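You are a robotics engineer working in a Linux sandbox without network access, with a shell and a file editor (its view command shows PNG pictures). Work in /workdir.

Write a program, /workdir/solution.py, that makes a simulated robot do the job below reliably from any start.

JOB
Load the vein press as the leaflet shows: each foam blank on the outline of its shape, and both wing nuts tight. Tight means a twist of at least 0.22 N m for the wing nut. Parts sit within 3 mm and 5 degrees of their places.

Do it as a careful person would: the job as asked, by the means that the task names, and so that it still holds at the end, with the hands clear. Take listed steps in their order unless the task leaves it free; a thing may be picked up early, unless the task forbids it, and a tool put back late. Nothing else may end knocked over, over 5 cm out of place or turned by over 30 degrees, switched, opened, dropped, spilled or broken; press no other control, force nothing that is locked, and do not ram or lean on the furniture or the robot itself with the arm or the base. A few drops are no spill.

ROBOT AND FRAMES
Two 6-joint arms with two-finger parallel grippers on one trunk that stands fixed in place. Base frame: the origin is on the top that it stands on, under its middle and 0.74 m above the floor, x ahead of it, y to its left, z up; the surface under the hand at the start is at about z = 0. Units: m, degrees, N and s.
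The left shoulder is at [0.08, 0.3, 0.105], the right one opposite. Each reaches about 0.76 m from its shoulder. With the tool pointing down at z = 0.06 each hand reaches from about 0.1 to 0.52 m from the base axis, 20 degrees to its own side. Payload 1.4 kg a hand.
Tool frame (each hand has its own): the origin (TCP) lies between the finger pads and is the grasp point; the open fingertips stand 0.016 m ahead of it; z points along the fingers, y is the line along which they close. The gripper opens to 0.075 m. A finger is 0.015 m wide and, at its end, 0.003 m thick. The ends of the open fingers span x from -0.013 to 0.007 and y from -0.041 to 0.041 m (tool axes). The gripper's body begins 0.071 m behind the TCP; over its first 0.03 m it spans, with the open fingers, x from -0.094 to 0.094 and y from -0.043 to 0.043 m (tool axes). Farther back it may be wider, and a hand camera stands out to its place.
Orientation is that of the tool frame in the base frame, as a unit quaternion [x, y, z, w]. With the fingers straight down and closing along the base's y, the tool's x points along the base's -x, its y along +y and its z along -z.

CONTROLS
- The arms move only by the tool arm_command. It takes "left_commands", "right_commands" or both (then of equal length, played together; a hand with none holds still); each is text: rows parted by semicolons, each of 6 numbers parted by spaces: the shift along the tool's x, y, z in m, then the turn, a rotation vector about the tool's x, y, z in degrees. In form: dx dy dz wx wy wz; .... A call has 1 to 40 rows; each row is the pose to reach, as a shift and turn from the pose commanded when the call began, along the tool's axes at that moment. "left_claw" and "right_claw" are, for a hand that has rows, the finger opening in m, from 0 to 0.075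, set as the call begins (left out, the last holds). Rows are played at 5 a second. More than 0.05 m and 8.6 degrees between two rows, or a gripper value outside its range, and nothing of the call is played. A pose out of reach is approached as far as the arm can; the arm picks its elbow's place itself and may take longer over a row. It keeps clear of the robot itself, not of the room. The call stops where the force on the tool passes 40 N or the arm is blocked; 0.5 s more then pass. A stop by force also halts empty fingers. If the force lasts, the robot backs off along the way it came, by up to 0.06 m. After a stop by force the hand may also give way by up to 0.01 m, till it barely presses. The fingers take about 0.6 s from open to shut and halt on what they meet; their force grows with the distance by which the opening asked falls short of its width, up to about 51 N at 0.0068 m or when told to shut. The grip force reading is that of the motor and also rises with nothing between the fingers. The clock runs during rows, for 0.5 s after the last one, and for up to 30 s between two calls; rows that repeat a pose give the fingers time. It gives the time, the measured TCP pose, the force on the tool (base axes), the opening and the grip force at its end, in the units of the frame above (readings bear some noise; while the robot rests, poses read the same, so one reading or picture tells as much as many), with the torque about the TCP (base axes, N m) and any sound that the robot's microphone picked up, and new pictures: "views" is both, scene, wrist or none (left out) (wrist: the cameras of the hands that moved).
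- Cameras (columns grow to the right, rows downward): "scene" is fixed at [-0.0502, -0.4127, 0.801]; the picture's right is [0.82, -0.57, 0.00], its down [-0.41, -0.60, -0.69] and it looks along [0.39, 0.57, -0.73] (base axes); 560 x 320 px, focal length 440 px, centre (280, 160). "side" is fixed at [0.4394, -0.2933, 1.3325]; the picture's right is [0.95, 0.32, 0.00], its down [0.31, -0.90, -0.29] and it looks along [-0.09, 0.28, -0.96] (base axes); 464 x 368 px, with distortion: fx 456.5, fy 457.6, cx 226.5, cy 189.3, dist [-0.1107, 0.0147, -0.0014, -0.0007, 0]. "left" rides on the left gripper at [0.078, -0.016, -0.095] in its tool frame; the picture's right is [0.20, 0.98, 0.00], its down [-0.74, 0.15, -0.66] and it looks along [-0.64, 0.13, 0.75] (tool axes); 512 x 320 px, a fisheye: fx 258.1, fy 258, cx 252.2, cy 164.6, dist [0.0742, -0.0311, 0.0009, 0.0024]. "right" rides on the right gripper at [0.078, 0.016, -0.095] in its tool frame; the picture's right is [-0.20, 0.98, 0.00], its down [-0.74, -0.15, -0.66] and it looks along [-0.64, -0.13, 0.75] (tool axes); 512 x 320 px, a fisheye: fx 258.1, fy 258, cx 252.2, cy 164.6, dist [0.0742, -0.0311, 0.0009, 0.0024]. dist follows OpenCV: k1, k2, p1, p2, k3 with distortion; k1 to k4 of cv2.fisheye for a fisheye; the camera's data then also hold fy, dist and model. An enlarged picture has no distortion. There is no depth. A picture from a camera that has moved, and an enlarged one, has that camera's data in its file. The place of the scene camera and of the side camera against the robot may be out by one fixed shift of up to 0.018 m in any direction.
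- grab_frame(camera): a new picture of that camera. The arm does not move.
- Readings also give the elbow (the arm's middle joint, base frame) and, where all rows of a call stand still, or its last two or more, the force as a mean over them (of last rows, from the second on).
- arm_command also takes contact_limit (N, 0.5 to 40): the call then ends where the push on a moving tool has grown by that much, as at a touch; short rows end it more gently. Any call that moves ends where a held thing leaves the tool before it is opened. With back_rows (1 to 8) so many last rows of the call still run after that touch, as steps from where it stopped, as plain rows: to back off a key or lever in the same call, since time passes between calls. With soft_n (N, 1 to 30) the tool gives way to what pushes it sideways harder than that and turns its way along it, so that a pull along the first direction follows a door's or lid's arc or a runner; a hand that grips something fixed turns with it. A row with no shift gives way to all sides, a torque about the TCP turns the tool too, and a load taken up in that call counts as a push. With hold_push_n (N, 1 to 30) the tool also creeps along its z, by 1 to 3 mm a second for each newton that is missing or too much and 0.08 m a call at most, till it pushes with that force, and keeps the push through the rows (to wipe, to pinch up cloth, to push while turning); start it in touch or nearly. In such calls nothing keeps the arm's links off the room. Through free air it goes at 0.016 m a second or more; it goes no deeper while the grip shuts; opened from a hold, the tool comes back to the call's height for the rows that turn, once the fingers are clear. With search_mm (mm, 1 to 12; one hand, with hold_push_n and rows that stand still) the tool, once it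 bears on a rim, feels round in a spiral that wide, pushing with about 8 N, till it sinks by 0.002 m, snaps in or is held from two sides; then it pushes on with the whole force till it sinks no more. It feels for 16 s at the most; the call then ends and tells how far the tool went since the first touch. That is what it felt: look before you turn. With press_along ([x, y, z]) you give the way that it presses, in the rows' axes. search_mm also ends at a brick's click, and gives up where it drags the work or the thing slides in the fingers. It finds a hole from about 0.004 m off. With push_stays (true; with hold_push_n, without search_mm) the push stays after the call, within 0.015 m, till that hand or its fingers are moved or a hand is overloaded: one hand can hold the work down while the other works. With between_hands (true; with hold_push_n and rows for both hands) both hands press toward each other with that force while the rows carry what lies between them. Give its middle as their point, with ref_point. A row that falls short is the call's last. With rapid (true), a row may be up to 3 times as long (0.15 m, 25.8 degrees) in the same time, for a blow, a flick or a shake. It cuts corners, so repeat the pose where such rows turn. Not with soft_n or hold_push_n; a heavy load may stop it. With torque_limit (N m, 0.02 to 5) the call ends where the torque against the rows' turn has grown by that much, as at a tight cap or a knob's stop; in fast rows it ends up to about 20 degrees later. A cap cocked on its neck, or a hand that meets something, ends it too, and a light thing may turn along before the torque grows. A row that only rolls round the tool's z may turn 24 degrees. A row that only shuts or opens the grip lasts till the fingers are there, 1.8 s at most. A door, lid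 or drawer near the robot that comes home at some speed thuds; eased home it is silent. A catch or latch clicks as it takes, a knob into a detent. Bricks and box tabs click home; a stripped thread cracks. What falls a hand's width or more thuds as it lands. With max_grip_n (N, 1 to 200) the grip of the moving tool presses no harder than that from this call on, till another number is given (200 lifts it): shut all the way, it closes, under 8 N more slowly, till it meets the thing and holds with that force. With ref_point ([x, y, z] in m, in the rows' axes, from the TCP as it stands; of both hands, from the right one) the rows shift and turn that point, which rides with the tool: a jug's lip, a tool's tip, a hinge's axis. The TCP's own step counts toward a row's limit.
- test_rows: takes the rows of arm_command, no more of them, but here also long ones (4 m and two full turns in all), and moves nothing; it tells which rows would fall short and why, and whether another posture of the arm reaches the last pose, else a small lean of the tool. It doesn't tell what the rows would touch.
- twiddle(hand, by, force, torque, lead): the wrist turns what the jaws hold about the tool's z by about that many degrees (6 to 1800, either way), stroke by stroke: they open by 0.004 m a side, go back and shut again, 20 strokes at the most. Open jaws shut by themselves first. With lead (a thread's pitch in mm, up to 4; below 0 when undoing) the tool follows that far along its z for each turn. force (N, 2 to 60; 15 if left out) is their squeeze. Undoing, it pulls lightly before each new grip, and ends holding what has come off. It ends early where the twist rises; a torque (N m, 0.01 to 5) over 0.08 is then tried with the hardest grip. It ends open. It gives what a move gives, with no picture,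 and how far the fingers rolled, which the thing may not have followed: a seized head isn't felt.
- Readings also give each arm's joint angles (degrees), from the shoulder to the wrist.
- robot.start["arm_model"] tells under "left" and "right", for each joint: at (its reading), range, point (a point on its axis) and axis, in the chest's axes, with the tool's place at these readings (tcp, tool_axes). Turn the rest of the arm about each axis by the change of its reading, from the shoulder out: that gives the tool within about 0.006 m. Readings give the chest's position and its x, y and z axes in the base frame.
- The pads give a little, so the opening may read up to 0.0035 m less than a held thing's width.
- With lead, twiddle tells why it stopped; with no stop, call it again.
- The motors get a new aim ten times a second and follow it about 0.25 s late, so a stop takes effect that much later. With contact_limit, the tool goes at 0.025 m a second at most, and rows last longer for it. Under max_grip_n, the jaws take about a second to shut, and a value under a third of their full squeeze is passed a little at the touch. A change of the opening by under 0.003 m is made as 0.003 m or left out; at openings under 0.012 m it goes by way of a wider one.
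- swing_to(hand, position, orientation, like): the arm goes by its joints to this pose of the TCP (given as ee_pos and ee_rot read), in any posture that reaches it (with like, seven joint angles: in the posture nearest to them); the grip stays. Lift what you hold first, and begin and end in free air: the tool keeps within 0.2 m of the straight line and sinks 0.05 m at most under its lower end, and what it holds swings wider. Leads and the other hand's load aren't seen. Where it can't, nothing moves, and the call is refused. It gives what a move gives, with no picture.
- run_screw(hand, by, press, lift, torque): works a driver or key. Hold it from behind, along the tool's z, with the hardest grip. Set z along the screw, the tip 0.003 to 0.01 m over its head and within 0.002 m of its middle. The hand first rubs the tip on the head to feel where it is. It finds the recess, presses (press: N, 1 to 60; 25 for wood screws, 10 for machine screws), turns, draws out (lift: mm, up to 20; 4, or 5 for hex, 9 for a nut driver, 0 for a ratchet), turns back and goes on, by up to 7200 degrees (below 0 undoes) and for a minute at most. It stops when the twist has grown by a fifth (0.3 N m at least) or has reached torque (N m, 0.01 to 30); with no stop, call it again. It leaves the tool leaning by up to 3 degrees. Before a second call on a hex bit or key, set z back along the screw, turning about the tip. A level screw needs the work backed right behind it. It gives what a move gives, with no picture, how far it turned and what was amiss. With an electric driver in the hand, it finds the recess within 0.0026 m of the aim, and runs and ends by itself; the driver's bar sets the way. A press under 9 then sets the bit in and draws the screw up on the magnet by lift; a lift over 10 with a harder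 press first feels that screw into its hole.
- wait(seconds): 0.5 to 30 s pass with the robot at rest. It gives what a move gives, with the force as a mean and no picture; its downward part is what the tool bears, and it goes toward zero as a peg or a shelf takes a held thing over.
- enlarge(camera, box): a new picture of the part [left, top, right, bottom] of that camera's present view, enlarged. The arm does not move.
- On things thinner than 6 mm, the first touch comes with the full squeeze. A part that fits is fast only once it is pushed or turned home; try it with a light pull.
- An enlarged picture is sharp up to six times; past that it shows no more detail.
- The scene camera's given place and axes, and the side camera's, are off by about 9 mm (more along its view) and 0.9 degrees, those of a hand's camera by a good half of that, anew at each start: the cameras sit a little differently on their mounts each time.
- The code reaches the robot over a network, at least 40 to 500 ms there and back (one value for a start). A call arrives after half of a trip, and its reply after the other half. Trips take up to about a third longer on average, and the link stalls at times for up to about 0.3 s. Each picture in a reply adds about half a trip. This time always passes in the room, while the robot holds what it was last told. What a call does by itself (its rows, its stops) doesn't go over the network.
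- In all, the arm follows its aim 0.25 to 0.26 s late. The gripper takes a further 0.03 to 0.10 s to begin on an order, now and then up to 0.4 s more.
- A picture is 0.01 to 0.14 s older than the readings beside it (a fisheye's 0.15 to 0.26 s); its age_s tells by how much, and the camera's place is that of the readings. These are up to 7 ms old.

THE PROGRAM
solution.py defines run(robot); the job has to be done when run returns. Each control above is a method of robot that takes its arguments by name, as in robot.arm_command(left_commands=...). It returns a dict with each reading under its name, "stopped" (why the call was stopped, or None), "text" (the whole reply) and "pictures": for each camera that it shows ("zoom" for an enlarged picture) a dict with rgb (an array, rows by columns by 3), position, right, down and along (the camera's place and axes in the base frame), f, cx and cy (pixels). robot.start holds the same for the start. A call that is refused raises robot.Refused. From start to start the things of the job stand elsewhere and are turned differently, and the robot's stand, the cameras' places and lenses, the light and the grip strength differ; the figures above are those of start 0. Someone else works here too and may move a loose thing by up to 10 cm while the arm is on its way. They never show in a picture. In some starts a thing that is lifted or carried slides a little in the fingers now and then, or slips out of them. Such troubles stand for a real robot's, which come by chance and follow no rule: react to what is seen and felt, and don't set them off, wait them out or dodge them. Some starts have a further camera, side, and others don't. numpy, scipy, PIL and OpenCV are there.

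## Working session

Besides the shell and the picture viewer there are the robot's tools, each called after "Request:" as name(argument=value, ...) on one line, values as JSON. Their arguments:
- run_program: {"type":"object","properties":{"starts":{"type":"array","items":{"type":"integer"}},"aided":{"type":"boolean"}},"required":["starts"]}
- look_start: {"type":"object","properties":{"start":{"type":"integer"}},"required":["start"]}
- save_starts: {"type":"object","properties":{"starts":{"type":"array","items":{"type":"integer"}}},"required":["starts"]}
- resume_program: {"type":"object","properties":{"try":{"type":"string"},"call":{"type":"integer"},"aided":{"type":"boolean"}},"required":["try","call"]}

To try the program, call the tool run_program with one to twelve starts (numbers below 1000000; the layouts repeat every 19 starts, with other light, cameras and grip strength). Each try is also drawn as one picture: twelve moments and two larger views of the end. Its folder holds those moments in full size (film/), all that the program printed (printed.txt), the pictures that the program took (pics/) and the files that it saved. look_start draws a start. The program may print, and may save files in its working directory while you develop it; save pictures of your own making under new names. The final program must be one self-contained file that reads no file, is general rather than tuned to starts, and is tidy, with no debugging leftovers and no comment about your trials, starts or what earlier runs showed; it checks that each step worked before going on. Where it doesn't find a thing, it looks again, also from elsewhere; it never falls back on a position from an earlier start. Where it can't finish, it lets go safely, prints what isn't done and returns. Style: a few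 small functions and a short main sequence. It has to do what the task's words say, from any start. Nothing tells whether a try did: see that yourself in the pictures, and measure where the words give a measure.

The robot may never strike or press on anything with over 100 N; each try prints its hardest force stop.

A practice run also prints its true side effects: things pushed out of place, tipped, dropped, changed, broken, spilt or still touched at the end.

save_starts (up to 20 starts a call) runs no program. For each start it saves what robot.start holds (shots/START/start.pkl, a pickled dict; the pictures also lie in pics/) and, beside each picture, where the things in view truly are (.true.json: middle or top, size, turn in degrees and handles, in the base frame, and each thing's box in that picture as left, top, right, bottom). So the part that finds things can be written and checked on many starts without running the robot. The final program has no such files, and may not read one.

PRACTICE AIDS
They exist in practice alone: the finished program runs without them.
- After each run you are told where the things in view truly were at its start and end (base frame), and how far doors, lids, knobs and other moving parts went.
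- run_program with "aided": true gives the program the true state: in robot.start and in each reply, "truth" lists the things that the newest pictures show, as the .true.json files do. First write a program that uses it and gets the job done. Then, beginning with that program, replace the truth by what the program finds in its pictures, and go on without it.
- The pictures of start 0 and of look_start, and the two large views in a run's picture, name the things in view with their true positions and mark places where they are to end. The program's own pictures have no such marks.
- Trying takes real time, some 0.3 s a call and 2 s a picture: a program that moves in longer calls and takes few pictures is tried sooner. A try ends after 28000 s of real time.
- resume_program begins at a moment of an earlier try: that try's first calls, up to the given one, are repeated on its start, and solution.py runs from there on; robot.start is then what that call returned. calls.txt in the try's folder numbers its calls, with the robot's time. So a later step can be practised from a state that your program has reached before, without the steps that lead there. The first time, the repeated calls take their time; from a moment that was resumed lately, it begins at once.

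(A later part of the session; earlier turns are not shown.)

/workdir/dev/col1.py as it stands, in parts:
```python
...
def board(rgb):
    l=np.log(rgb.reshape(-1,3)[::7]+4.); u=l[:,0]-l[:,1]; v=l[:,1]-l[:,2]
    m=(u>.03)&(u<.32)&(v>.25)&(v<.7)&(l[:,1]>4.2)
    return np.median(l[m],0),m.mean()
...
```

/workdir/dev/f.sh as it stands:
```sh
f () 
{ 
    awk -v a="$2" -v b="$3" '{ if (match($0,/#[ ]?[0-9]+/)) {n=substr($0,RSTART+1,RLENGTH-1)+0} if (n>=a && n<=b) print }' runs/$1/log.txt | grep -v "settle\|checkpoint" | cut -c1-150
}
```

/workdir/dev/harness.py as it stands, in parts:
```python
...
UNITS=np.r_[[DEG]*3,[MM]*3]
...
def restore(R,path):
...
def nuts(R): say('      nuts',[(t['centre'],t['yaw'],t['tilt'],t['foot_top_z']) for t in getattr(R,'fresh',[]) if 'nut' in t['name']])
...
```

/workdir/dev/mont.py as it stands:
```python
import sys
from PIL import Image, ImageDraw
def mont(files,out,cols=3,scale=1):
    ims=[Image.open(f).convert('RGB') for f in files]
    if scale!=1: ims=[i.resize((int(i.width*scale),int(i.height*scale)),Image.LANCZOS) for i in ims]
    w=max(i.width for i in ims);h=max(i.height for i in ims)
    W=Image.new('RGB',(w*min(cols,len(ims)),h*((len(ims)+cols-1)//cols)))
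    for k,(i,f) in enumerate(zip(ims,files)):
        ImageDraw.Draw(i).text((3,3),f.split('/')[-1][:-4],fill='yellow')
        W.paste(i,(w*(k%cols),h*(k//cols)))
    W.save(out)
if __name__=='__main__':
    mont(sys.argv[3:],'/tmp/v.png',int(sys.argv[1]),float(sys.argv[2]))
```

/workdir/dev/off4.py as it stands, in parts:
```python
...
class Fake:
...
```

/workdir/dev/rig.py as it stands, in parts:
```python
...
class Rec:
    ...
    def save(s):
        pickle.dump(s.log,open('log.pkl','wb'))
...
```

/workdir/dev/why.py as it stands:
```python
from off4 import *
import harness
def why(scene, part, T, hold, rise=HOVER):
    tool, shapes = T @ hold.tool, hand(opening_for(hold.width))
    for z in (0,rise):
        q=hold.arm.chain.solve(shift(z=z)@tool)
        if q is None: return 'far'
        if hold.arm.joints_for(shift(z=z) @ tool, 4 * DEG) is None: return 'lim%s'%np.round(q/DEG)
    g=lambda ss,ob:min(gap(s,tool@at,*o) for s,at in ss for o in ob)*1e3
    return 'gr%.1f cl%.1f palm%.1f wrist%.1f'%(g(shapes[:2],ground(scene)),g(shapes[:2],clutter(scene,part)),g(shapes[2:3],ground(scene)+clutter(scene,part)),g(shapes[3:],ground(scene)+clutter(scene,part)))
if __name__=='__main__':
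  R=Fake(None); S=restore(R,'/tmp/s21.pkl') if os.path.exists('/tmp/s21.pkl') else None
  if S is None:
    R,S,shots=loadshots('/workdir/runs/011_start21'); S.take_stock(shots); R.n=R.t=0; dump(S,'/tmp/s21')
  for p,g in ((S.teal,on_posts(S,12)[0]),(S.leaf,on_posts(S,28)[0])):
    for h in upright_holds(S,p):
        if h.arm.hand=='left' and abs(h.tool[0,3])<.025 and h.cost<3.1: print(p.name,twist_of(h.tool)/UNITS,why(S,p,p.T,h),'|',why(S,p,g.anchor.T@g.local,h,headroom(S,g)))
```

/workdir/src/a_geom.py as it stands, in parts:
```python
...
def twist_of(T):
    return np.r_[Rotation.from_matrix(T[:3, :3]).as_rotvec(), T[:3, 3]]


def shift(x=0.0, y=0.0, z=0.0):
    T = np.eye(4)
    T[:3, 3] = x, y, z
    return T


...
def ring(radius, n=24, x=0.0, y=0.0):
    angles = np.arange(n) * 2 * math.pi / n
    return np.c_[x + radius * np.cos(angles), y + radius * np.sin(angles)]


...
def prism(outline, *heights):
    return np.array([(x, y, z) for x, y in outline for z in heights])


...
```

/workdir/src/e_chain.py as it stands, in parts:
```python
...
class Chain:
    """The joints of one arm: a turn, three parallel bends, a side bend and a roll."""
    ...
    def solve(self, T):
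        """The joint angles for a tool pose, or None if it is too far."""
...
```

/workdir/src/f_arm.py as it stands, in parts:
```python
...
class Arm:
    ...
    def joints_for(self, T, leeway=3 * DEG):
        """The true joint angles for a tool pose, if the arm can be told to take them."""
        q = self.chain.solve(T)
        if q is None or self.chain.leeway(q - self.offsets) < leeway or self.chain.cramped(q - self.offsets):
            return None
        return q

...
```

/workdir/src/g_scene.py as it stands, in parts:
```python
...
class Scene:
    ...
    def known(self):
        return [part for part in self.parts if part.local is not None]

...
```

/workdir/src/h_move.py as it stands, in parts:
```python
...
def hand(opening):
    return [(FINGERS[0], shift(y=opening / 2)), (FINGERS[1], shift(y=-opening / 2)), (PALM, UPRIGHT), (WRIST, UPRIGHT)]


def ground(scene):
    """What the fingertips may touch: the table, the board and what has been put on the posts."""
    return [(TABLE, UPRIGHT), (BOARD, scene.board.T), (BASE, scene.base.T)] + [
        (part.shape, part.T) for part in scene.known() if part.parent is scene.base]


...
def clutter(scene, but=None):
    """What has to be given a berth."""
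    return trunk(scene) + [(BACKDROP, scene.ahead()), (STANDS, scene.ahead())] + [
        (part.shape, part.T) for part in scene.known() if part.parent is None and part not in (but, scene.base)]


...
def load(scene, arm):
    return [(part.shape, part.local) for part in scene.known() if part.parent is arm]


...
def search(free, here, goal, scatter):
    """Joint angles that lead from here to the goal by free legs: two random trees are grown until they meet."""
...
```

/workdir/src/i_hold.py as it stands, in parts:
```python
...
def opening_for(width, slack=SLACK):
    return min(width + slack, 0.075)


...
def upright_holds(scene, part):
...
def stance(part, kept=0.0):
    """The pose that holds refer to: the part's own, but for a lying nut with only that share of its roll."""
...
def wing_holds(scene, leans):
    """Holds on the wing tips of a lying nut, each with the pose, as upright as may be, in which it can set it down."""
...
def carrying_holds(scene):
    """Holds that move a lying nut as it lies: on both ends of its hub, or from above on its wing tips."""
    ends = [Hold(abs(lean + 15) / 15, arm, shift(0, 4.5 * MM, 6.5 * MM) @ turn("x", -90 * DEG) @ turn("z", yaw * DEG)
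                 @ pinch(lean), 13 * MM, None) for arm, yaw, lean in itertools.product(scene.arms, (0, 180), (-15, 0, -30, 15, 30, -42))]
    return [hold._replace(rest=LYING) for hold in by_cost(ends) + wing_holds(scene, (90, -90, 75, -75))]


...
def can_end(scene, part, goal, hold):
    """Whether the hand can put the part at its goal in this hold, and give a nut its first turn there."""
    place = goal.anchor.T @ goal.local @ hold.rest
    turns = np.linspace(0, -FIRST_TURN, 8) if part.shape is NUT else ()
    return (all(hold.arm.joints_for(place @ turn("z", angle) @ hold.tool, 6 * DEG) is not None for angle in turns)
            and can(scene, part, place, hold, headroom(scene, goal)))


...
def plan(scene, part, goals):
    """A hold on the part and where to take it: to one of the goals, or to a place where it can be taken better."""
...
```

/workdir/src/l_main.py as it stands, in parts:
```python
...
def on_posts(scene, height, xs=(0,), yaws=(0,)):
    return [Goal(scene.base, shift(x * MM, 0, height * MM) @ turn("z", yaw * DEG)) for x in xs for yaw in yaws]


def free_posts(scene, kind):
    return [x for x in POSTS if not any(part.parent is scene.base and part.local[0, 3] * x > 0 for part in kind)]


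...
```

View /tmp/v.png

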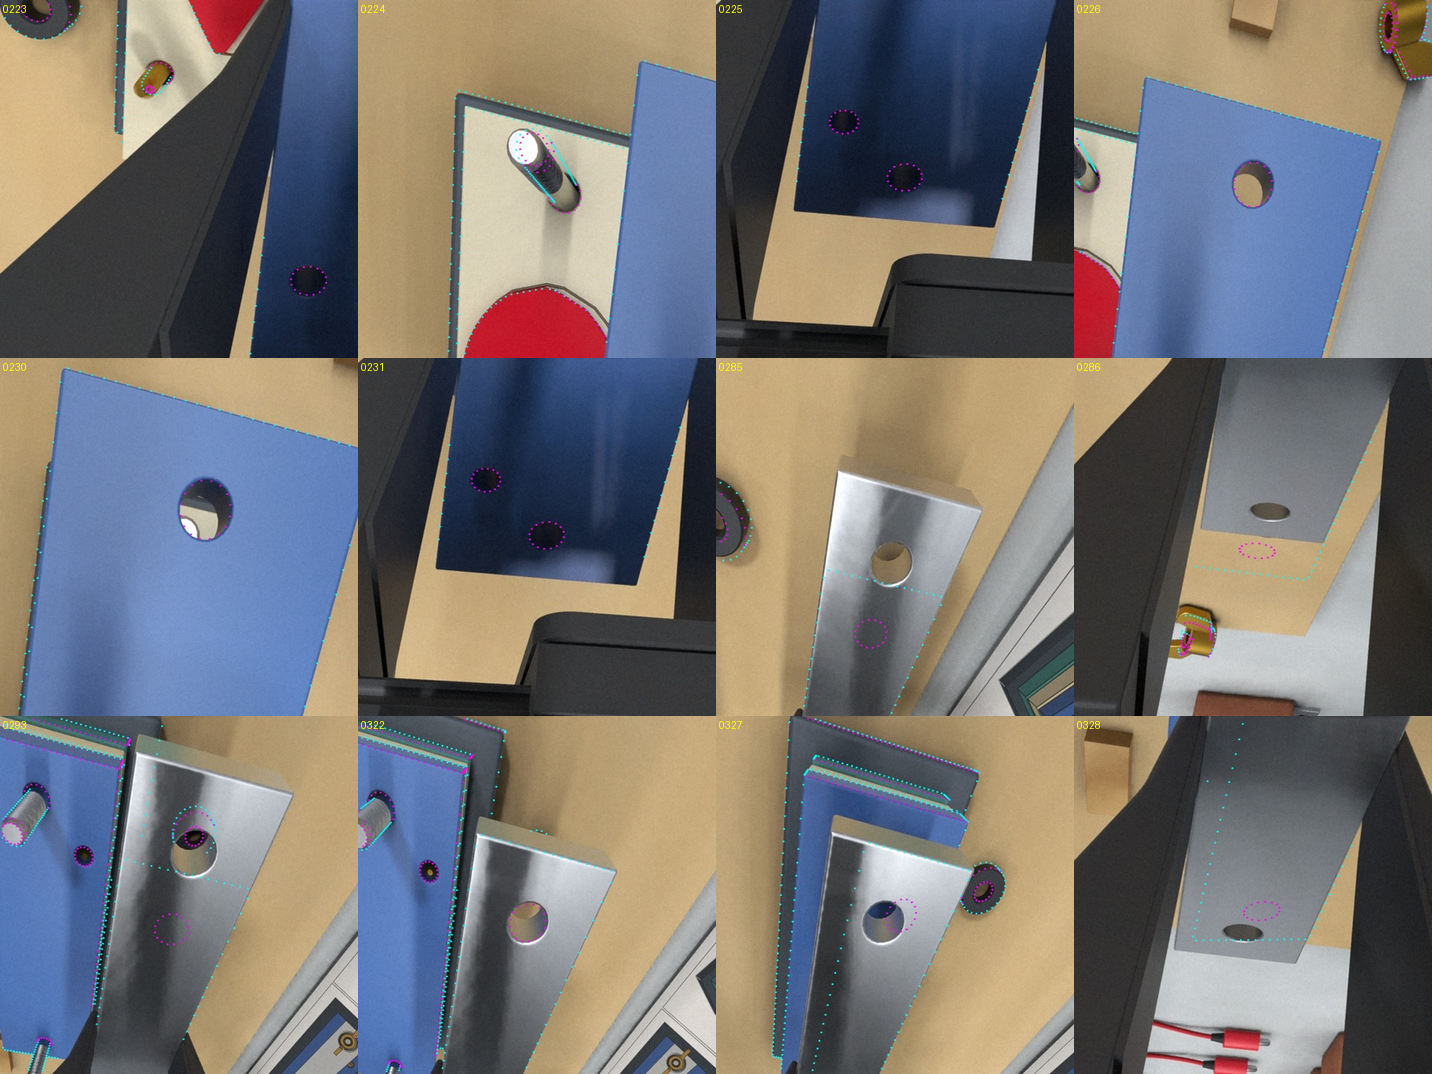

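```bash
cd /workdir; cat > dev/t2.py <<'E'
import glob,re
H={'teal':14,'cream':31,'blue':48,'clamp':62,'washer':76}
for f in sorted(glob.glob('/workdir/runs/0[34]*/log.txt')):
    p=None;o=[]
    for l in open(f):
        if l.startswith('plan'): p=l.split()[1]
        if l.startswith('down') and p in H and p!='clamp' and l.count('[')==3:
            a=re.findall(r'\[([^\]]*)\]',l); t=list(map(float,a[1].split())); h=int(l.split()[1])
            if t[5]<-3.2 and p!='washer': print(f.split('/')[3],p,h,'push',a[0],'stuck at',round(H[p]+h-t[5],1),t[:5])
E
python3 dev/t2.py | cut -c1-140; . dev/f.sh; f 040_start26 440 475 | head -40;  f 040_start23 395 432 | head -24
```

```text
037_start23 blue 10 push 0. 0. stuck at 65.7 [-0.8, -0.5, 0.0, -0.6, 1.2]
040_start20 cream 55 push 0. 0. stuck at 93.7 [-0.7, -0.4, -0.1, -1.3, 0.2]
040_start20 cream 55 push 2. 0. stuck at 93.5 [-0.6, -0.2, -0.2, -0.6, 0.7]
040_start20 blue 10 push 0. 0. 0. stuck at 63.6 [0.5, 0.8, 0.3, 3.5, -0.1]
040_start20 blue 10 push  0.  0. -4. stuck at 62.7 [0.3, 1.1, 0.2, 2.3, 0.0]
040_start20 blue 10 push  0.  0. -8. stuck at 62.0 [0.5, 1.3, 0.3, 1.5, 0.1]
040_start23 teal -1 push 0. 0. 0. stuck at 17.8 [-0.2, 0.3, -0.1, -0.2, -0.0]
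040_start24 cream -1 push 0. 0. 0. stuck at 34.2 [-0.4, -0.2, 0.0, -0.1, 0.7]
040_start24 blue 10 push 0. 0. 0. stuck at 63.3 [-0.1, -0.6, 0.2, -2.2, -0.2]
040_start24 blue 10 push  0.  0. -4. stuck at 62.6 [-0.3, -0.9, 0.0, -1.2, -0.2]
040_start24 blue 10 push  0.  0. -8. stuck at 62.3 [-0.6, -1.1, 0.1, -0.4, 0.2]
   #440 REPORT washer believed [-69.4  -0.5  80.6  60.    0.2] true [-71.   0.  81. -35.   3.]
   #444 l zoom washer q0.88 moved [-0.   0.  -0.   0.1 -0.2  0. ] err [  0.6  -0.3   0.4 -85. ]
placed [-0.  -0.   0.   0.2  1.  -0. ]
plan washer left 0.0 [155.9  90.   -0.   -0.7  -1.3  18. ] press base
   #446 l wide press base q0.52 moved [-0. -0. -0. -0.  0.  0.] err [ 0. -0.  0.  0.]
   #447 l zoom washer q0.93 moved [ 0.   0.   4.1  0.1 -0.   0.1] err [ 0.2  0.2 -1.6 62.6]
   #449 l zoom washer q0.89 moved [-0.1 -0.2  1.9  0.8  0.3  1.1] err [ 0.3  0.2 -1.6 59.1]
gripped 0.0206 59.5 [-0.2  0.   0.   0.3  0.9 -1.8]
   #459 l zoom washer q0.93 moved [-2.7  0.2 -0.1  0.3 -2.7 -2.2] err [-1.7 -1.7 -2.5 58.9]
   #463 l zoom press base q0.90 moved [ 0.  -0.   0.  -0.3  0.   0.1] err [ 0. -0.  0.  0.]
   #464 l zoom press base q0.89 moved [-0.   0.   0.1  0.1  0.  -0. ] err [ 0. -0.  0.  0.]
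   #465 l zoom washer q0.96 moved [-0.3  0.3 -0.  -0.  -0.2 -0.1] err [-0.7 -1.7 -3.  59. ]
   #465 l zoom press base q0.96 moved [-0.  -0.   0.1  0.  -0.  -0.1] err [-0. -0. -0.  0.]
   #469 l zoom press base q0.89 moved [-0.   0.1  0.  -0.7 -0.2  0. ] err [ 0.  0. -0.  0.]
   #470 l zoom press base q0.89 moved [-0.  -0.1  0.   0.3  0.1  0.2] err [ 0.  0. -0.  0.]
   #471 l zoom washer q0.92 moved [-0.1  0.2 -0.  -0.   0.   0.1] err [-1.1 -2.1 -2.7 58.8]
   #471 l zoom press base q0.98 moved [-0.  -0.   0.   0.1  0.  -0. ] err [ 0. -0.  0.  0.]
   #473 REPORT washer believed [ 70.3  -0.  102.4  59.9   0.1] true [ 68.   2. 105.   1.   3.]
down 10 [0. 0.] [-0.3  0.3 -0.4  1.3 -0.8 -5.3] [0.6, -2.8, 2.9]
down 10 [2. 0.] [-0.4  0.2 -0.   1.8 -0.5 -5. ] [-0.7, -0.2, 2.5]
down 10 [1.  1.7] [-0.8  0.3 -0.3  2.8 -0.8 -5.2] [1.2, -1.3, 2.3]
down 10 [-1.   1.7] [-0.8  0.8 -0.3  2.  -0.9 -5.2] [0.9, -2.3, 3.5]
down 10 [-2.  0.] [-0.6  1.  -0.3  1.9 -0.9 -5.2] [-0.4, 0.3, 1.2]
down 10 [-1.  -1.7] [-0.2  0.8 -0.4  1.3 -0.1 -5.3] [1.2, -0.5, 1.4]
down 10 [ 1.  -1.7] [-0.2  0.7 -0.3  2.  -0.  -5.4] [1.4, -0.5, 3.1]
down 10 [3.5 0. ] [ 0.   0.5 -0.1  2.9  0.1 -5.2] [-2.1, 1.1, 1.7]
down 10 [2.7 2.2] [-0.5  0.1 -0.1  3.6 -0.2 -5.2] [-1.2, 1.5, 1.3]
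down 10 [0.6 3.4] [-1.   0.5 -0.3  3.6 -1.  -5.2] [-0.8, 1.4, 0.7]
down 10 [-1.7  3. ] [-1.2  0.5 -0.4  3.7 -1.2 -5. ] [-1.4, 0.6, 0.2]
down 10 [-3.3  1.2] [-1.1  1.  -0.4  2.2 -0.9 -5.1] [-0.3, -1.1, 1.7]
down 10 [-3.3 -1.2] [-0.5  1.4 -0.3  0.9 -0.6 -5.3] [-0.7, 2.4, 0.8]
down 10 [-1.8 -3. ] [-0.2  1.2 -0.5  1.1  0.2 -5.6] [1.6, -0.9, 3.6]
down 10 [ 0.6 -3.4] [-0.2  1.  -0.4  2.1  0.3 -5.2] [-0.1, 1.2, 1.8]
down 10 [ 2.7 -2.2] [-0.   0.6 -0.3  2.5  0.5 -5.3] [-0.5, 0.8, 2.2]
TROUBLE the washer does not find the posts
   #395 l zoom clamp bar q1.00 moved [ 0.7 -0.5  0.1 -0.2 -0.  -0.4] err [-1.1 -1.9 -2.4  0. ]
   #396 l zoom clamp bar q0.98 moved [ 0.9  0.1 -0.1  0.1  0.2  0.3] err [-1.  -1.9 -1.9 -0.1]
plan clamp bar left 0.0 [  0.  180.    0.    1.5   0.   19. ] press base
   #398 l wide clamp bar q1.00 moved [-0.3  0.3  0.4  2.9  0.9 -2.8] err [ 1.1 -5.7 -0.5  0.3]
   #398 l wide wing nut q0.53 moved [ 0.  0.  0.  0. -0.  0.] err [-0.4 -2.2 -0.8  0.3]
   #399 l zoom clamp bar q1.00 moved [-0.  -0.2  0.  -0.1  0.5 -2.6] err [-0.5 -1.5 -3.4 -0.1]
   #400 l zoom clamp bar q0.85 moved [-0.2 -0.3 -0.5  0.6  0.   1.8] err [-0.4 -2.1 -1.6 -0.6]
   #403 l zoom clamp bar q0.97 moved [-0.1 -0.   0.2 -0.8 -0.1 -0.6] err [-0.4 -2.1 -1.7 -0.6]
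   #404 l zoom clamp bar q0.94 moved [ 0.2 -0.6 -0.1  0.1 -0.1  0.9] err [-0.5 -1.6 -1.7 -0.6]
gripped 0.0314 56.9 [-0.1 -0.3 -0.1 -0.8  0.1 -1.2]
   #409 l zoom clamp bar q0.99 moved [-1.1  1.1  0.3  0.1  0.5 -0.6] err [-1.3 -0.5 -1.  -0.3]
   #410 l zoom clamp bar q0.95 moved [ 1.2 -1.  -0.2  0.2  0.1  0.9] err [-1.3 -0.6 -0.1 -0.5]
   #414 l wide wing nut q0.60 moved [-0.  0. -0.  0. -0.  0.] err [-0.4 -2.2 -0.8  0.3]
   #415 l zoom press base q0.94 moved [-0.  -0.  -0.1 -0.   0.  -0.1] err [-0. -0.  0.  0.]
   #416 l zoom press base q0.98 moved [-0.   0.   0.1 -0.  -0.  -0.1] err [-0.  0.  0.  0.]
   #417 l zoom clamp bar q1.00 moved [-0.   0.8  0.1 -0.5 -0.4  0.4] err [ 0.6 -0.5 -0.6 -0.5]
   #417 l zoom press base q0.94 moved [-0.  0. -0. -0.  0.  0.] err [ 0. -0.  0.  0.]
   #418 l zoom clamp bar q1.00 moved [-0.2 -0.3  0.   0.1  0.   0.4] err [ 0.6 -0.5 -0.2 -0.4]
   #418 l zoom press base q0.93 moved [-0.1 -0.   0.1  0.   0.   0. ] err [ 0. -0. -0.  0.]
   #421 l zoom press base q1.00 moved [ 0.  -0.   0.   0.  -0.2  0.2] err [-0.  0.  0.  0.]
   #422 l zoom press base q1.00 moved [ 0.1  0.  -0.   0.   0.   0.2] err [-0.  0. -0.  0.]
   #423 l zoom clamp bar q0.61 moved [ -1.5  -5.8  -2.   -0.7   3.2 -11.8] err [  3.5   1.8 -12.6  -2. ]
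   #423 l zoom press base q0.97 moved [-0.   0.1 -0.  -0.5 -0.  -0. ] err [ 0.  0. -0.  0.]
   #424 l zoom clamp bar q0.66 moved [ 0.4 -2.1 -0.5  0.4 -0.6  2.4] err [  2.9   1.6 -10.2  -2.4]
```

```bash
cd /workdir; cat > dev/t2.py <<'E'
import glob,re
import numpy as np
for f in sorted(glob.glob('/workdir/runs/03[5-7]*/log.txt')+glob.glob('/workdir/runs/040*/log.txt')):
    held=False;first=False;o=[]
    for l in open(f):
        if l.startswith('plan'): p=l.split()[1]; held=False
        if l.startswith('gripped'): held=True; first=True
        if l.startswith('placed') or l.startswith('down') or l.startswith('pull') or 'not in the hand' in l: held=False
        m=re.search(r'#(\d+) . zoom (\w+).* q([\d.]+) moved \[(.*?)\] err \[(.*?)\]',l)
        if held and m and m.group(2)==p and p!='clamp':
            d=np.array(m.group(4).split(),float); e=np.array(m.group(5).split(),float)
            if float(m.group(3))>.6 and (np.abs(d[:2]).max()>2.5 or np.abs(d[3:]).max()>2.2): o.append('#%s%s %s q%s %s e%s'%(m.group(1),'*'*first,p,m.group(3),d.tolist(),e[:3].tolist()))
            first=False
    print(f.split('/')[3]); print('\n'.join('   '+x.replace(',','') for x in o[:14]))
E
python3 dev/t2.py | cut -c1-120 | grep -v '^$' | head -90; cd dev;  R=../runs/040_start26/ov; python3 mont.py 4 0.7 $R/0{449,459,465,471}.jpg
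```

```text
035_start20
   #208 cream q0.89 [0.4 -0.1 0.0 -2.5 0.1 0.0] e[-0.2 2.3 0.1]
   #214 cream q1.00 [-0.0 -0.2 -0.0 2.5 -0.0 0.1] e[-0.5 -0.1 0.3]
035_start22
035_start23
035_start25
   #227 cream q1.00 [-0.1 -1.1 0.3 0.2 0.0 -4.4] e[1.1 0.5 -0.6]
036_start20
036_start22
036_start23
036_start25
037_start23
   #41* teal q0.84 [0.4 -3.8 -0.0 0.8 -0.2 4.6] e[-4.7 -0.8 4.8]
   #42 teal q1.00 [-0.6 3.8 -0.2 -0.6 -0.2 -4.2] e[-4.9 -0.9 0.6]
   #119 leaf q0.79 [1.4 3.3 -1.5 -7.5 -0.4 -29.5] e[-3.4 -4.2 1.6]
   #152* leaf q0.87 [-2.7 -6.1 -14.6 0.3 0.1 -25.0] e[-12.9 -13.8 14.1]
   #154 leaf q0.98 [1.0 3.3 -2.9 -7.5 -0.2 -15.6] e[-9.7 -9.2 4.2]
   #525 wing q0.93 [-2.8 -0.7 -0.7 0.2 0.6 -0.3] e[-0.7 -1.3 -1.2]
040_start20
   #133* cream q0.88 [0.1 -0.1 0.0 -3.0 1.4 0.3] e[-1.2 1.4 1.8]
   #134 cream q0.96 [-0.1 -0.0 0.0 2.5 -0.1 -0.4] e[-1.3 -1.1 1.4]
   #141 cream q0.89 [0.3 0.0 0.0 -2.5 0.1 0.2] e[0.1 2.2 -0.4]
   #475* washer q0.92 [-0.2 -2.5 0.0 3.4 0.3 -3.4] e[1.5 1.6 -3.0]
040_start22
   #181 leaf q0.76 [-2.4 0.4 -1.1 3.1 0.6 -0.9] e[-1.3 4.7 -0.3]
   #366* washer q1.00 [0.8 -2.7 0.0 2.0 0.2 -2.0] e[1.8 3.0 -2.5]
   #405 washer q0.99 [-3.0 3.1 0.0 -0.8 -0.6 -1.1] e[0.5 -1.0 -2.6]
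040_start23
   #41* teal q0.86 [0.5 -3.3 0.2 -0.4 -0.4 4.1] e[-4.2 -1.2 4.6]
   #42 teal q1.00 [-0.6 3.4 -0.1 -0.5 -0.2 -3.7] e[-4.4 -1.4 0.8]
   #98 leaf q0.81 [1.6 6.6 -2.5 -5.5 0.3 -3.8] e[-0.9 5.0 12.1]
   #254 blue q1.00 [-0.4 -1.0 0.1 -0.4 -0.1 -3.5] e[4.5 2.0 -0.6]
   #539* washer q1.00 [-1.9 -2.3 0.0 4.3 -2.1 -3.1] e[2.7 -1.5 -4.5]
   #544 washer q0.88 [2.4 3.2 -0.0 -1.7 1.1 1.9] e[-0.3 -3.2 -2.1]
040_start24
   #41* teal q0.96 [0.1 -2.1 0.0 -0.1 0.0 2.4] e[-2.5 1.7 3.6]
   #42 teal q1.00 [-0.2 2.0 -0.1 -0.2 -0.1 -2.6] e[-2.6 1.6 -0.0]
   #239* blue q0.94 [0.4 -2.2 0.1 0.7 0.3 2.8] e[-0.7 0.8 2.5]
   #240 blue q1.00 [-0.3 2.4 -0.1 -0.0 -0.2 -2.9] e[-0.9 0.5 -0.4]
   #246 blue q0.94 [0.3 -2.2 0.1 -0.1 0.1 2.6] e[-0.5 -0.6 2.4]
   #247 blue q1.00 [-0.2 2.0 -0.0 -0.2 -0.1 -2.6] e[-0.5 -0.8 -0.2]
   #254 blue q0.97 [0.4 -2.0 0.1 0.1 0.1 2.5] e[-0.0 -0.3 2.3]
   #255 blue q1.00 [-0.3 2.0 -0.1 -0.2 -0.1 -2.5] e[-0.6 -0.5 -1.0]
   #411* wing q0.88 [0.7 -0.3 -1.3 2.7 -0.1 0.1] e[-0.3 -1.0 0.5]
040_start25
040_start26
   #459* washer q0.93 [-2.7 0.2 -0.1 0.3 -2.7 -2.2] e[-1.7 -1.7 -2.5]
   #670* wing q0.97 [2.7 -1.8 -0.5 -0.0 0.6 -1.8] e[-1.2 -1.9 0.4]
```

View /tmp/v.png

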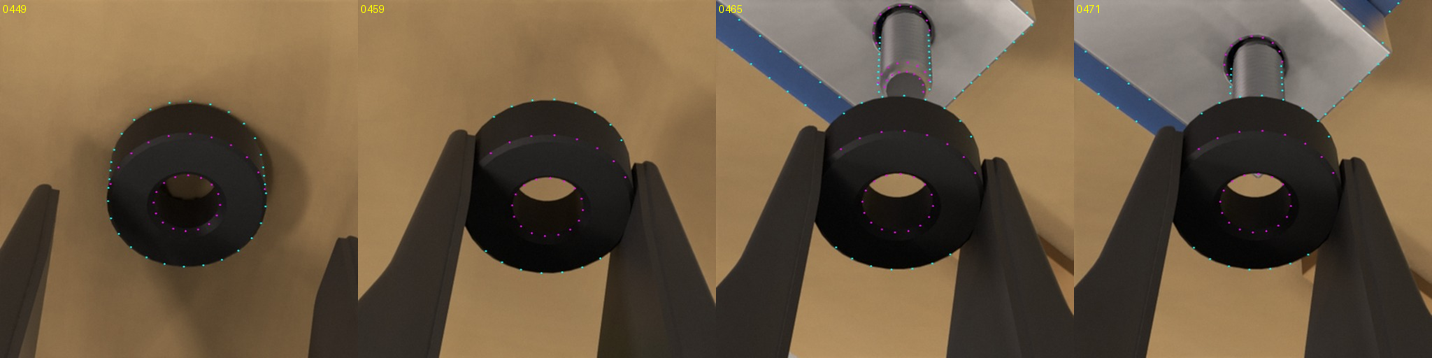

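```bash
cd /workdir/dev; cat > t2.py <<'E'
from why import *
import collections
def gaps(S,p,tool,hold,slack):
    sh=hand(opening_for(hold.width,slack)); names=['body','shL','shR','back','stands']+[q.name for q in S.known() if q.parent is None and q not in(p,S.base)]
    ob=clutter(S,p)+ground(S); names+=['table','board','base']+['st']*20
    return [min((round(gap(s,tool@at,*o)*1e3),n) for s,at in ss for o,n in zip(ob,names)) for ss in (sh[:2],sh[2:3],sh[3:])]
S=restore(Fake(None),'/workdir/runs/040_start22/trouble559.pkl'); p=S.nuts[1]; p.tried=[]
print(twist_of(p.T)/UNITS)
h,g=plan(S,p,on_posts(S,92.3,free_posts(S,S.nuts),range(0,360,10)))
print(h.arm.hand,h.cost,h.slack,twist_of(h.tool)/UNITS,h.arm.opening)
for z in (0,HOVER): print(gaps(S,p,shift(z=z)@stance(p,.3)@h.tool,h,h.slack),h.arm.joints_for(shift(z=z)@stance(p,.3)@h.tool)/DEG)
for nm,hs in (('right',wing_holds(S,(48,54,60,-60,-66,-72))),('carry',carrying_holds(S))):
  for h in hs:
    tool=stance(p)@h.tool; q=h.arm.joints_for(tool,4*DEG)
    if q is not None: print(nm,h.arm.hand,twist_of(h.tool)[:3]/DEG,h.width,gaps(S,p,tool,h,SLACK),h.arm.joints_for(shift(z=HOVER)@tool,4*DEG) is not None)
print('---- 26')
S=restore(Fake(None),'/workdir/runs/040_start26/trouble684.pkl'); p=S.nuts[1]
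print(twist_of(p.T)/UNITS,twist_of(S.board.T)/UNITS,[a.errors[:6]/DEG for a in S.arms])
gs=on_posts(S,92.3,free_posts(S,S.nuts),range(0,360,10))
for h in upright_holds(S,p):
    tool=stance(p)@h.tool; q=h.arm.chain.solve(tool)
    print(h.arm.hand,twist_of(h.tool)[:3]/DEG,None if q is None else np.round(q/DEG),h.arm.joints_for(tool,4*DEG) is not None,gaps(S,p,tool,h,SLACK),any(can_end(S,p,g,h) for g in gs))
E
python3 t2.py | cut -c1-200; . ./f.sh; cd ..; f 040_start26 655 690
```

```text
[ 90.5  -1.   23.2 131.3   0.3   8.4]
left 2.0 0.005 [ -15.7 -119.3  119.3    4.6   15.7    6.5] 0.059
[(2, 'board'), (28, 'st'), (-4, 'body')] [ 62.8  16.5 111.7  53.9  79.8  76.8]
[(7, 'base'), (35, 'st'), (-4, 'body')] [ 62.8  13.2 105.   63.8  79.8  76.8]
right right [ 98.9 -98.9  44. ] 0.043000000000000003 [(-4, 'board'), (31, 'stands'), (9, 'stands')] True
right left [ 86.6  86.6 -56.2] 0.043000000000000003 [(-4, 'board'), (13, 'stands'), (36, 'body')] False
right right [ 94.8 -94.8  48.3] 0.043000000000000003 [(-4, 'board'), (30, 'body'), (18, 'stands')] True
right left [ 82.3  82.3 -59.8] 0.043000000000000003 [(-4, 'board'), (24, 'stands'), (31, 'body')] True
right right [ 90.7 -90.7  52.4] 0.043000000000000003 [(-4, 'board'), (27, 'body'), (13, 'body')] True
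carry left [ -15.7  119.3 -119.3] 0.013000000000000001 [(2, 'board'), (26, 'body'), (-45, 'body')] True
carry left [ 89.4 -11.8 -11.8] 0.013000000000000001 [(1, 'body'), (-2, 'body'), (-3, 'body')] True
carry right [ -15.7  119.3 -119.3] 0.013000000000000001 [(2, 'board'), (26, 'body'), (-45, 'body')] True
carry left [  -0.   127.3 -127.3] 0.013000000000000001 [(2, 'board'), (30, 'st'), (-27, 'body')] True
carry left [ -29.6  110.4 -110.4] 0.013000000000000001 [(3, 'board'), (9, 'body'), (-49, 'body')] True
carry left [90. -0.  0.] 0.013000000000000001 [(-18, 'body'), (-24, 'body'), (-40, 'body')] True
carry left [ 87.8 -23.5 -23.5] 0.013000000000000001 [(4, 'board'), (24, 'body'), (0, 'st')] True
carry right [  -0.   127.3 -127.3] 0.013000000000000001 [(2, 'board'), (30, 'st'), (-27, 'body')] True
carry right [ -29.6  110.4 -110.4] 0.013000000000000001 [(3, 'board'), (9, 'body'), (-49, 'body')] True
carry right [90. -0.  0.] 0.013000000000000001 [(-18, 'body'), (-24, 'body'), (-40, 'body')] True
carry left [ -39.5  102.8 -102.8] 0.013000000000000001 [(4, 'board'), (-7, 'body'), (-49, 'body')] True
carry left [ 85.6 -32.9 -32.9] 0.013000000000000001 [(2, 'board'), (33, 'st'), (-1, 'st')] True
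carry left [ -15.7 -119.3  119.3] 0.013000000000000001 [(1, 'board'), (19, 'st'), (8, 'body')] True
carry left [89.4 11.8 11.8] 0.013000000000000001 [(-34, 'body'), (-45, 'body'), (-50, 'body')] True
carry right [ -39.5  102.8 -102.8] 0.013000000000000001 [(4, 'board'), (-7, 'body'), (-49, 'body')] True
carry right [ -15.7 -119.3  119.3] 0.013000000000000001 [(1, 'board'), (19, 'st'), (8, 'body')] True
carry right [89.4 11.8 11.8] 0.013000000000000001 [(-34, 'body'), (-45, 'body'), (-50, 'body')] True
carry left [ -29.6 -110.4  110.4] 0.013000000000000001 [(0, 'board'), (2, 'st'), (-20, 'st')] True
carry left [87.8 23.5 23.5] 0.013000000000000001 [(-36, 'body'), (-49, 'body'), (-50, 'body')] True
carry right [ -29.6 -110.4  110.4] 0.013000000000000001 [(0, 'board'), (2, 'st'), (-20, 'st')] True
carry right [87.8 23.5 23.5] 0.013000000000000001 [(-36, 'body'), (-49, 'body'), (-50, 'body')] True
carry left [ 80.2  80.2 -61.5] 0.043000000000000003 [(-4, 'board'), (29, 'stands'), (28, 'body')] True
carry left [ 69.3  69.3 -69.3] 0.043000000000000003 [(-4, 'board'), (35, 'body'), (15, 'body')] True
carry right [ 80.2 -80.2  61.5] 0.043000000000000003 [(-4, 'board'), (19, 'body'), (1, 'body')] True
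carry right [ 69.3 -69.3  69.3] 0.043000000000000003 [(-4, 'board'), (17, 'body'), (-7, 'body')] True
---- 26
[ -0.   -0.1  19.  175.5  81.3   9.8] [ -0.1   0.  -88.1 290.8 156.3   0.2] [array([-1.7, -0.1,  0.4,  3.5,  1.4,  4.2]), array([ 0.5,  0.3, -0.6,  0.6, -2. , -0.6])]
left [  0. 165.   0.] [ 63.  -2. 128.  52. 105.  81.] True [(3, 'board'), (14, 'base'), (-4, 'body')] True
left [-178.5    0.    23.5] [  62.   -1.  126.   57.   75. -100.] True [(3, 'board'), (25, 'st'), (0, 'st')] True
right [  0. 165.   0.] [ 73.  27.  91.  53. 102.  53.] True [(3, 'board'), (14, 'base'), (-4, 'body')] False
right [-178.5    0.    23.5] [  73.   33.   82.   74.   78. -127.] False [(3, 'board'), (25, 'st'), (0, 'st')] False
left [  0. 155.   0.] [ 70.  -2. 128.  54. 115.  89.] True [(3, 'board'), (30, 'st'), (-16, 'body')] True
left [-175.7    0.    39. ] [  55.    2.  124.   61.   66. -108.] True [(3, 'board'), (18, 'st'), (-9, 'st')] True
left [  0. 175.   0.] [ 56.  -0. 127.  52.  95.  75.] True [(-4, 'st'), (-1, 'base'), (11, 'body')] True
left [-179.8    0.     7.9] [ 69.  -2. 128.  54.  85. -92.] True [(3, 'board'), (30, 'body'), (5, 'base')] True
right [  0. 155.   0.] [ 77.  23.  99.  45. 111.  56.] True [(3, 'board'), (30, 'st'), (-16, 'body')] False
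right [-175.7    0.    39. ] [  69.   40.   72.   85.   71. -132.] False [(3, 'board'), (18, 'st'), (-9, 'st')] False
right [  0. 175.   0.] [70. 33. 82. 61. 94. 51.] True [(-4, 'st'), (-1, 'base'), (11, 'body')] False
right [-179.8    0.     7.9] [  77.   27.   92.   64.   86. -122.] False [(3, 'board'), (30, 'body'), (5, 'base')] False
   #656 l wide wing nut q0.87 moved [ 0.   2.3 -5.2 -1.6  2.8 -2.6] err [-1.2 -2.4 -0.6  0.8]
   #657 l zoom wing nut q0.98 moved [ 0.2 -0.7 -2.   0.2  0.4 -0.1] err [-0.6 -0.9 -0.4 -0.1]
   #660 l zoom wing nut q0.97 moved [ 0.1 -0.  -0.4 -0.6  0.9  0.3] err [-0.6 -0.9 -0.3 -0.2]
gripped 0.0416 15.4 [ 0.2  0.5  0.2  1.7 -1.2 -3.7]
   #670 l zoom wing nut q0.97 moved [ 2.7 -1.8 -0.5 -0.   0.6 -1.8] err [-1.2 -1.9  0.4 -0. ]
   #675 l zoom wing nut q0.89 moved [ 0.1  0.1  0.1 -0.1  0.2 -0.1] err [-0.3 -2.  -0.4  0.1]
   #678 l zoom wing nut q0.86 moved [-0.  -0.1  0.1 -0.1  0.4 -0.1] err [-0.3 -1.6  0.7  0.6]
   #684 l zoom wing nut q0.95 moved [ 0.1  0.1 -0.4 -0.2  0.7  0.3] err [-0.1 -1.1 -0.3 -0.1]
placed [-22.6  -2.4  -0.1   0.5   0.7  -3.1]
TROUBLE no way to take the wing nut
   #688 l zoom wing nut q0.74 moved [ 0.1 -0.   0.1  0.   0.2  0.1] err [ 0.1 -0.7 -1.1 -0.2]
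```

```bash
cd /workdir; . dev/f.sh; grep -h "out of reach" runs/040*/log.txt | cut -c1-220 | sort | uniq -c; f 040_start22 80 90; f 040_start23 556 566;  f 040_start23 612 646 | grep -v "q0.9\|q1.0"; f 040_start24 1015 1030; cd dev; python3 mont.py 2 1.3 ../start0/pics/000_scene.png ../start0/pics/000_side.png
```

```text
      5 TROUBLE out of reach
   #80 l zoom leaf blank q1.00 moved [ 0.1  0.1  0.2 -1.3  1.1  0.6] err [ 1.1  0.7 -0.5  0.3]
gripped 0.0461 8.2 [-0.1  0.  -0.1  0.2  0.5 -1.7]
   #86 l zoom leaf blank q0.59 moved [ 0.  0.  0.  0.  0. -0.] err [1.5 1.3 1.5 3.3]
   #88 l zoom leaf blank q0.64 moved [ 1.8 -1.4 -0.6  0.1  0.2 -0.3] err [1.5 3.7 3.  0.5]
TROUBLE out of reach
   #89 l zoom leaf blank q0.60 moved [-0.  0.  0.  0.  0.  0.] err [1.5 3.7 3.  0.5]
   #556 REPORT washer believed [ 70.6   0.3 103.1  20.2   0.1] true [ 68.   1. 104. 113.   2.]
down 10 [0. 0.] [-0.5  0.1  0.1 -1.3 -0.  -6. ] [0.3, -0.5, 4.0]
down 10 [2. 0.] [-0.1 -0.3  0.2 -1.6  1.  -1.8] [-0.6, -0.3, -0.3]
down -1 [0. 0. 0.] [ 0.  -0.2  0.2 -1.2 -0.1  0.3] [-1.1, -0.1, -1.8]
   #560 REPORT washer believed [71.2 -0.6 79.6 19.8  0.2] true [ 69.   0.  81. 113.   2.]
   #564 l zoom washer q0.77 moved [-0.  -0.  -0.   0.1 -0.  -0. ] err [ 0.3  0.5  0.4 87. ]
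placed [-0.  -0.  -0.  -0.3  0.5 -0.1]
plan wing nut right 2.5 [ 86.6  86.6 -56.2  -0.    7.7  21.9] board
TROUBLE out of reach
   #621 r wide press base q0.51 moved [-0. -0. -0. -0.  0.  0.] err [-0.  0.  0.  0.]
   #621 r wide wing nut q0.54 moved [-0. -0.  0.  0. -0.  0.] err [-0.7 -0.2  0.8  0.8]
placed [-0.6 -0.2  4.3  0.2  1.  -2.1]
plan wing nut right 3.5 [ 82.3  82.3 -59.8  -0.    8.   20.1] board
TROUBLE out of reach
plan wing nut left 1.6666666666666667 [ 98.9 -98.9  44.    0.    8.1  24.5] board
   #633 l wide press base q0.51 moved [-0.  0. -0.  0.  0. -0.] err [ 0. -0. -0.  0.]
gripped 0.0415 14.9 [-0.1 -0.9  0.3 -3.8  0.6 -1.1]
   #643 l zoom wing nut q0.74 moved [ 0.7  0.6  0.7 -0.8  0.5 -0.7] err [ 0.5 -0.7  0.6 -0.6]
  # 644 arm_command stopped in row 4 (left hand): the held thing left the tool; the commanded pose is now the measured one 
TROUBLE stopped in row 4 (left hand): the held thing left the tool; the commanded pose is now the measured one
   #645 l zoom wing nut q0.08 moved [-0.  0.  0. -0.  0. -0.] err [20.3 -1.7 51.9 -9.3]
   #1023 l zoom press base q0.91 moved [-0.4 -0.  -0.1  0.2 -0.2 -0.2] err [-0.  0.  0.  0.]
   #1024 l zoom press base q0.83 moved [-0.1 -0.  -0.1 -0.2 -0.  -0.2] err [-0.  0.  0.  0.]
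   #1025 l zoom wing nut q0.76 moved [-0.   0.2 19.5 -0.   0.   0.1] err [-0.7  0.9  0.5 -0.5]
MOVED #1028 cream mould [330.  99.  50.] -> [331. 100.  46.] -91.0 0
TROUBLE the fingers have missed the wing nut
```

View /tmp/v.png

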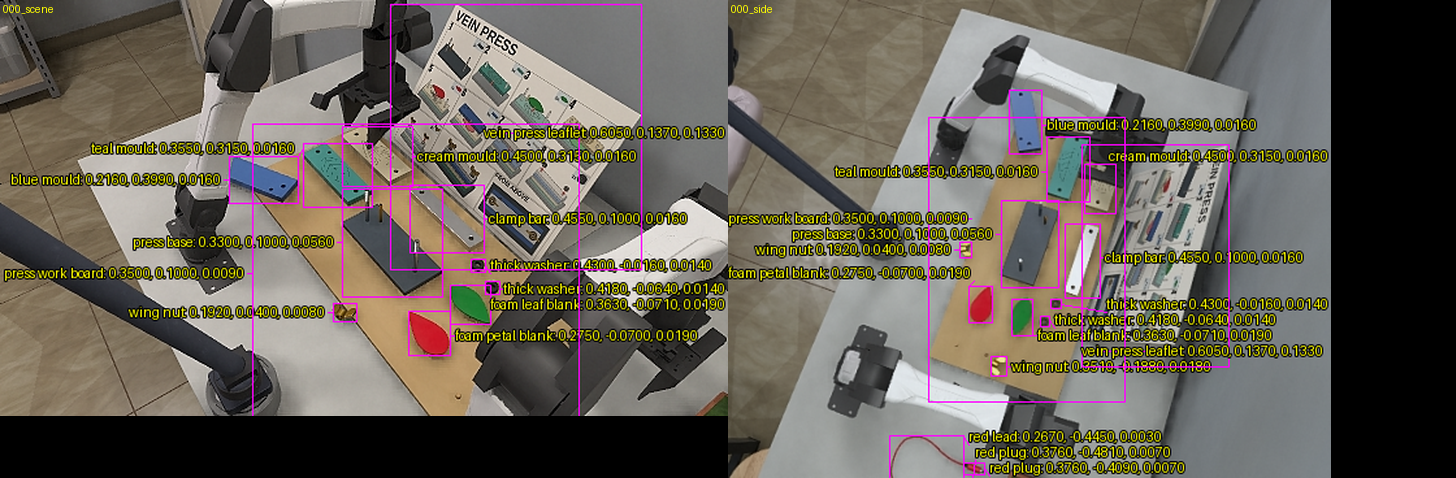

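```bash
cd /workdir/dev; cat > t2.py <<'E'
from why import *
from PIL import Image
for s in (0,4):
  st=pickle.load(open(f'/workdir/shots/{s}/start.pkl','rb')); p=st['pictures']['scene']; im=cv2.resize(np.array(p['rgb']),None,fx=3,fy=3,interpolation=cv2.INTER_CUBIC)
  Rm=np.array([p['right'],p['down'],p['along']])
  def dr(P,c):
    L=(P-p['position'])@Rm.T; uv=(L[:,:2]/L[:,2:]*p['f']+[p['cx'],p['cy']])*3
    for x,y in uv: cv2.circle(im,(int(x),int(y)),2,c,-1)
  dr(prism(ring(60,40),0)*MM,(255,0,0)); dr(prism(ring(45,40),60)*MM,(0,255,0)); dr(prism(ring(25,30),200,400)*MM,(255,255,0))
  f=Chain(st,'left').foot*1e3; dr(prism(ring(50,30,*f[:2]),0,100)*MM,(0,255,255))
  Image.fromarray(im[200:,:900]).save(f'/tmp/m{s}.png')
E
python3 t2.py; python3 mont.py 2 .6 /tmp/m0.png /tmp/m4.png; cp /tmp/v.png /tmp/v2.png; R=../runs/040_start22/ov;  python3 mont.py 4 0.6 $R/00{80,86,88}.jpg ../runs/040_start24/ov/1025.jpg; python3 -c "
from PIL import Image
a=Image.open('/tmp/v2.png');b=Image.open('/tmp/v.png');c=Image.new('RGB',(max(a.width,b.width),a.height+b.height));c.paste(a);c.paste(b,(0,a.height));c.save('/tmp/v.png')"
```

```text
(no output)
```

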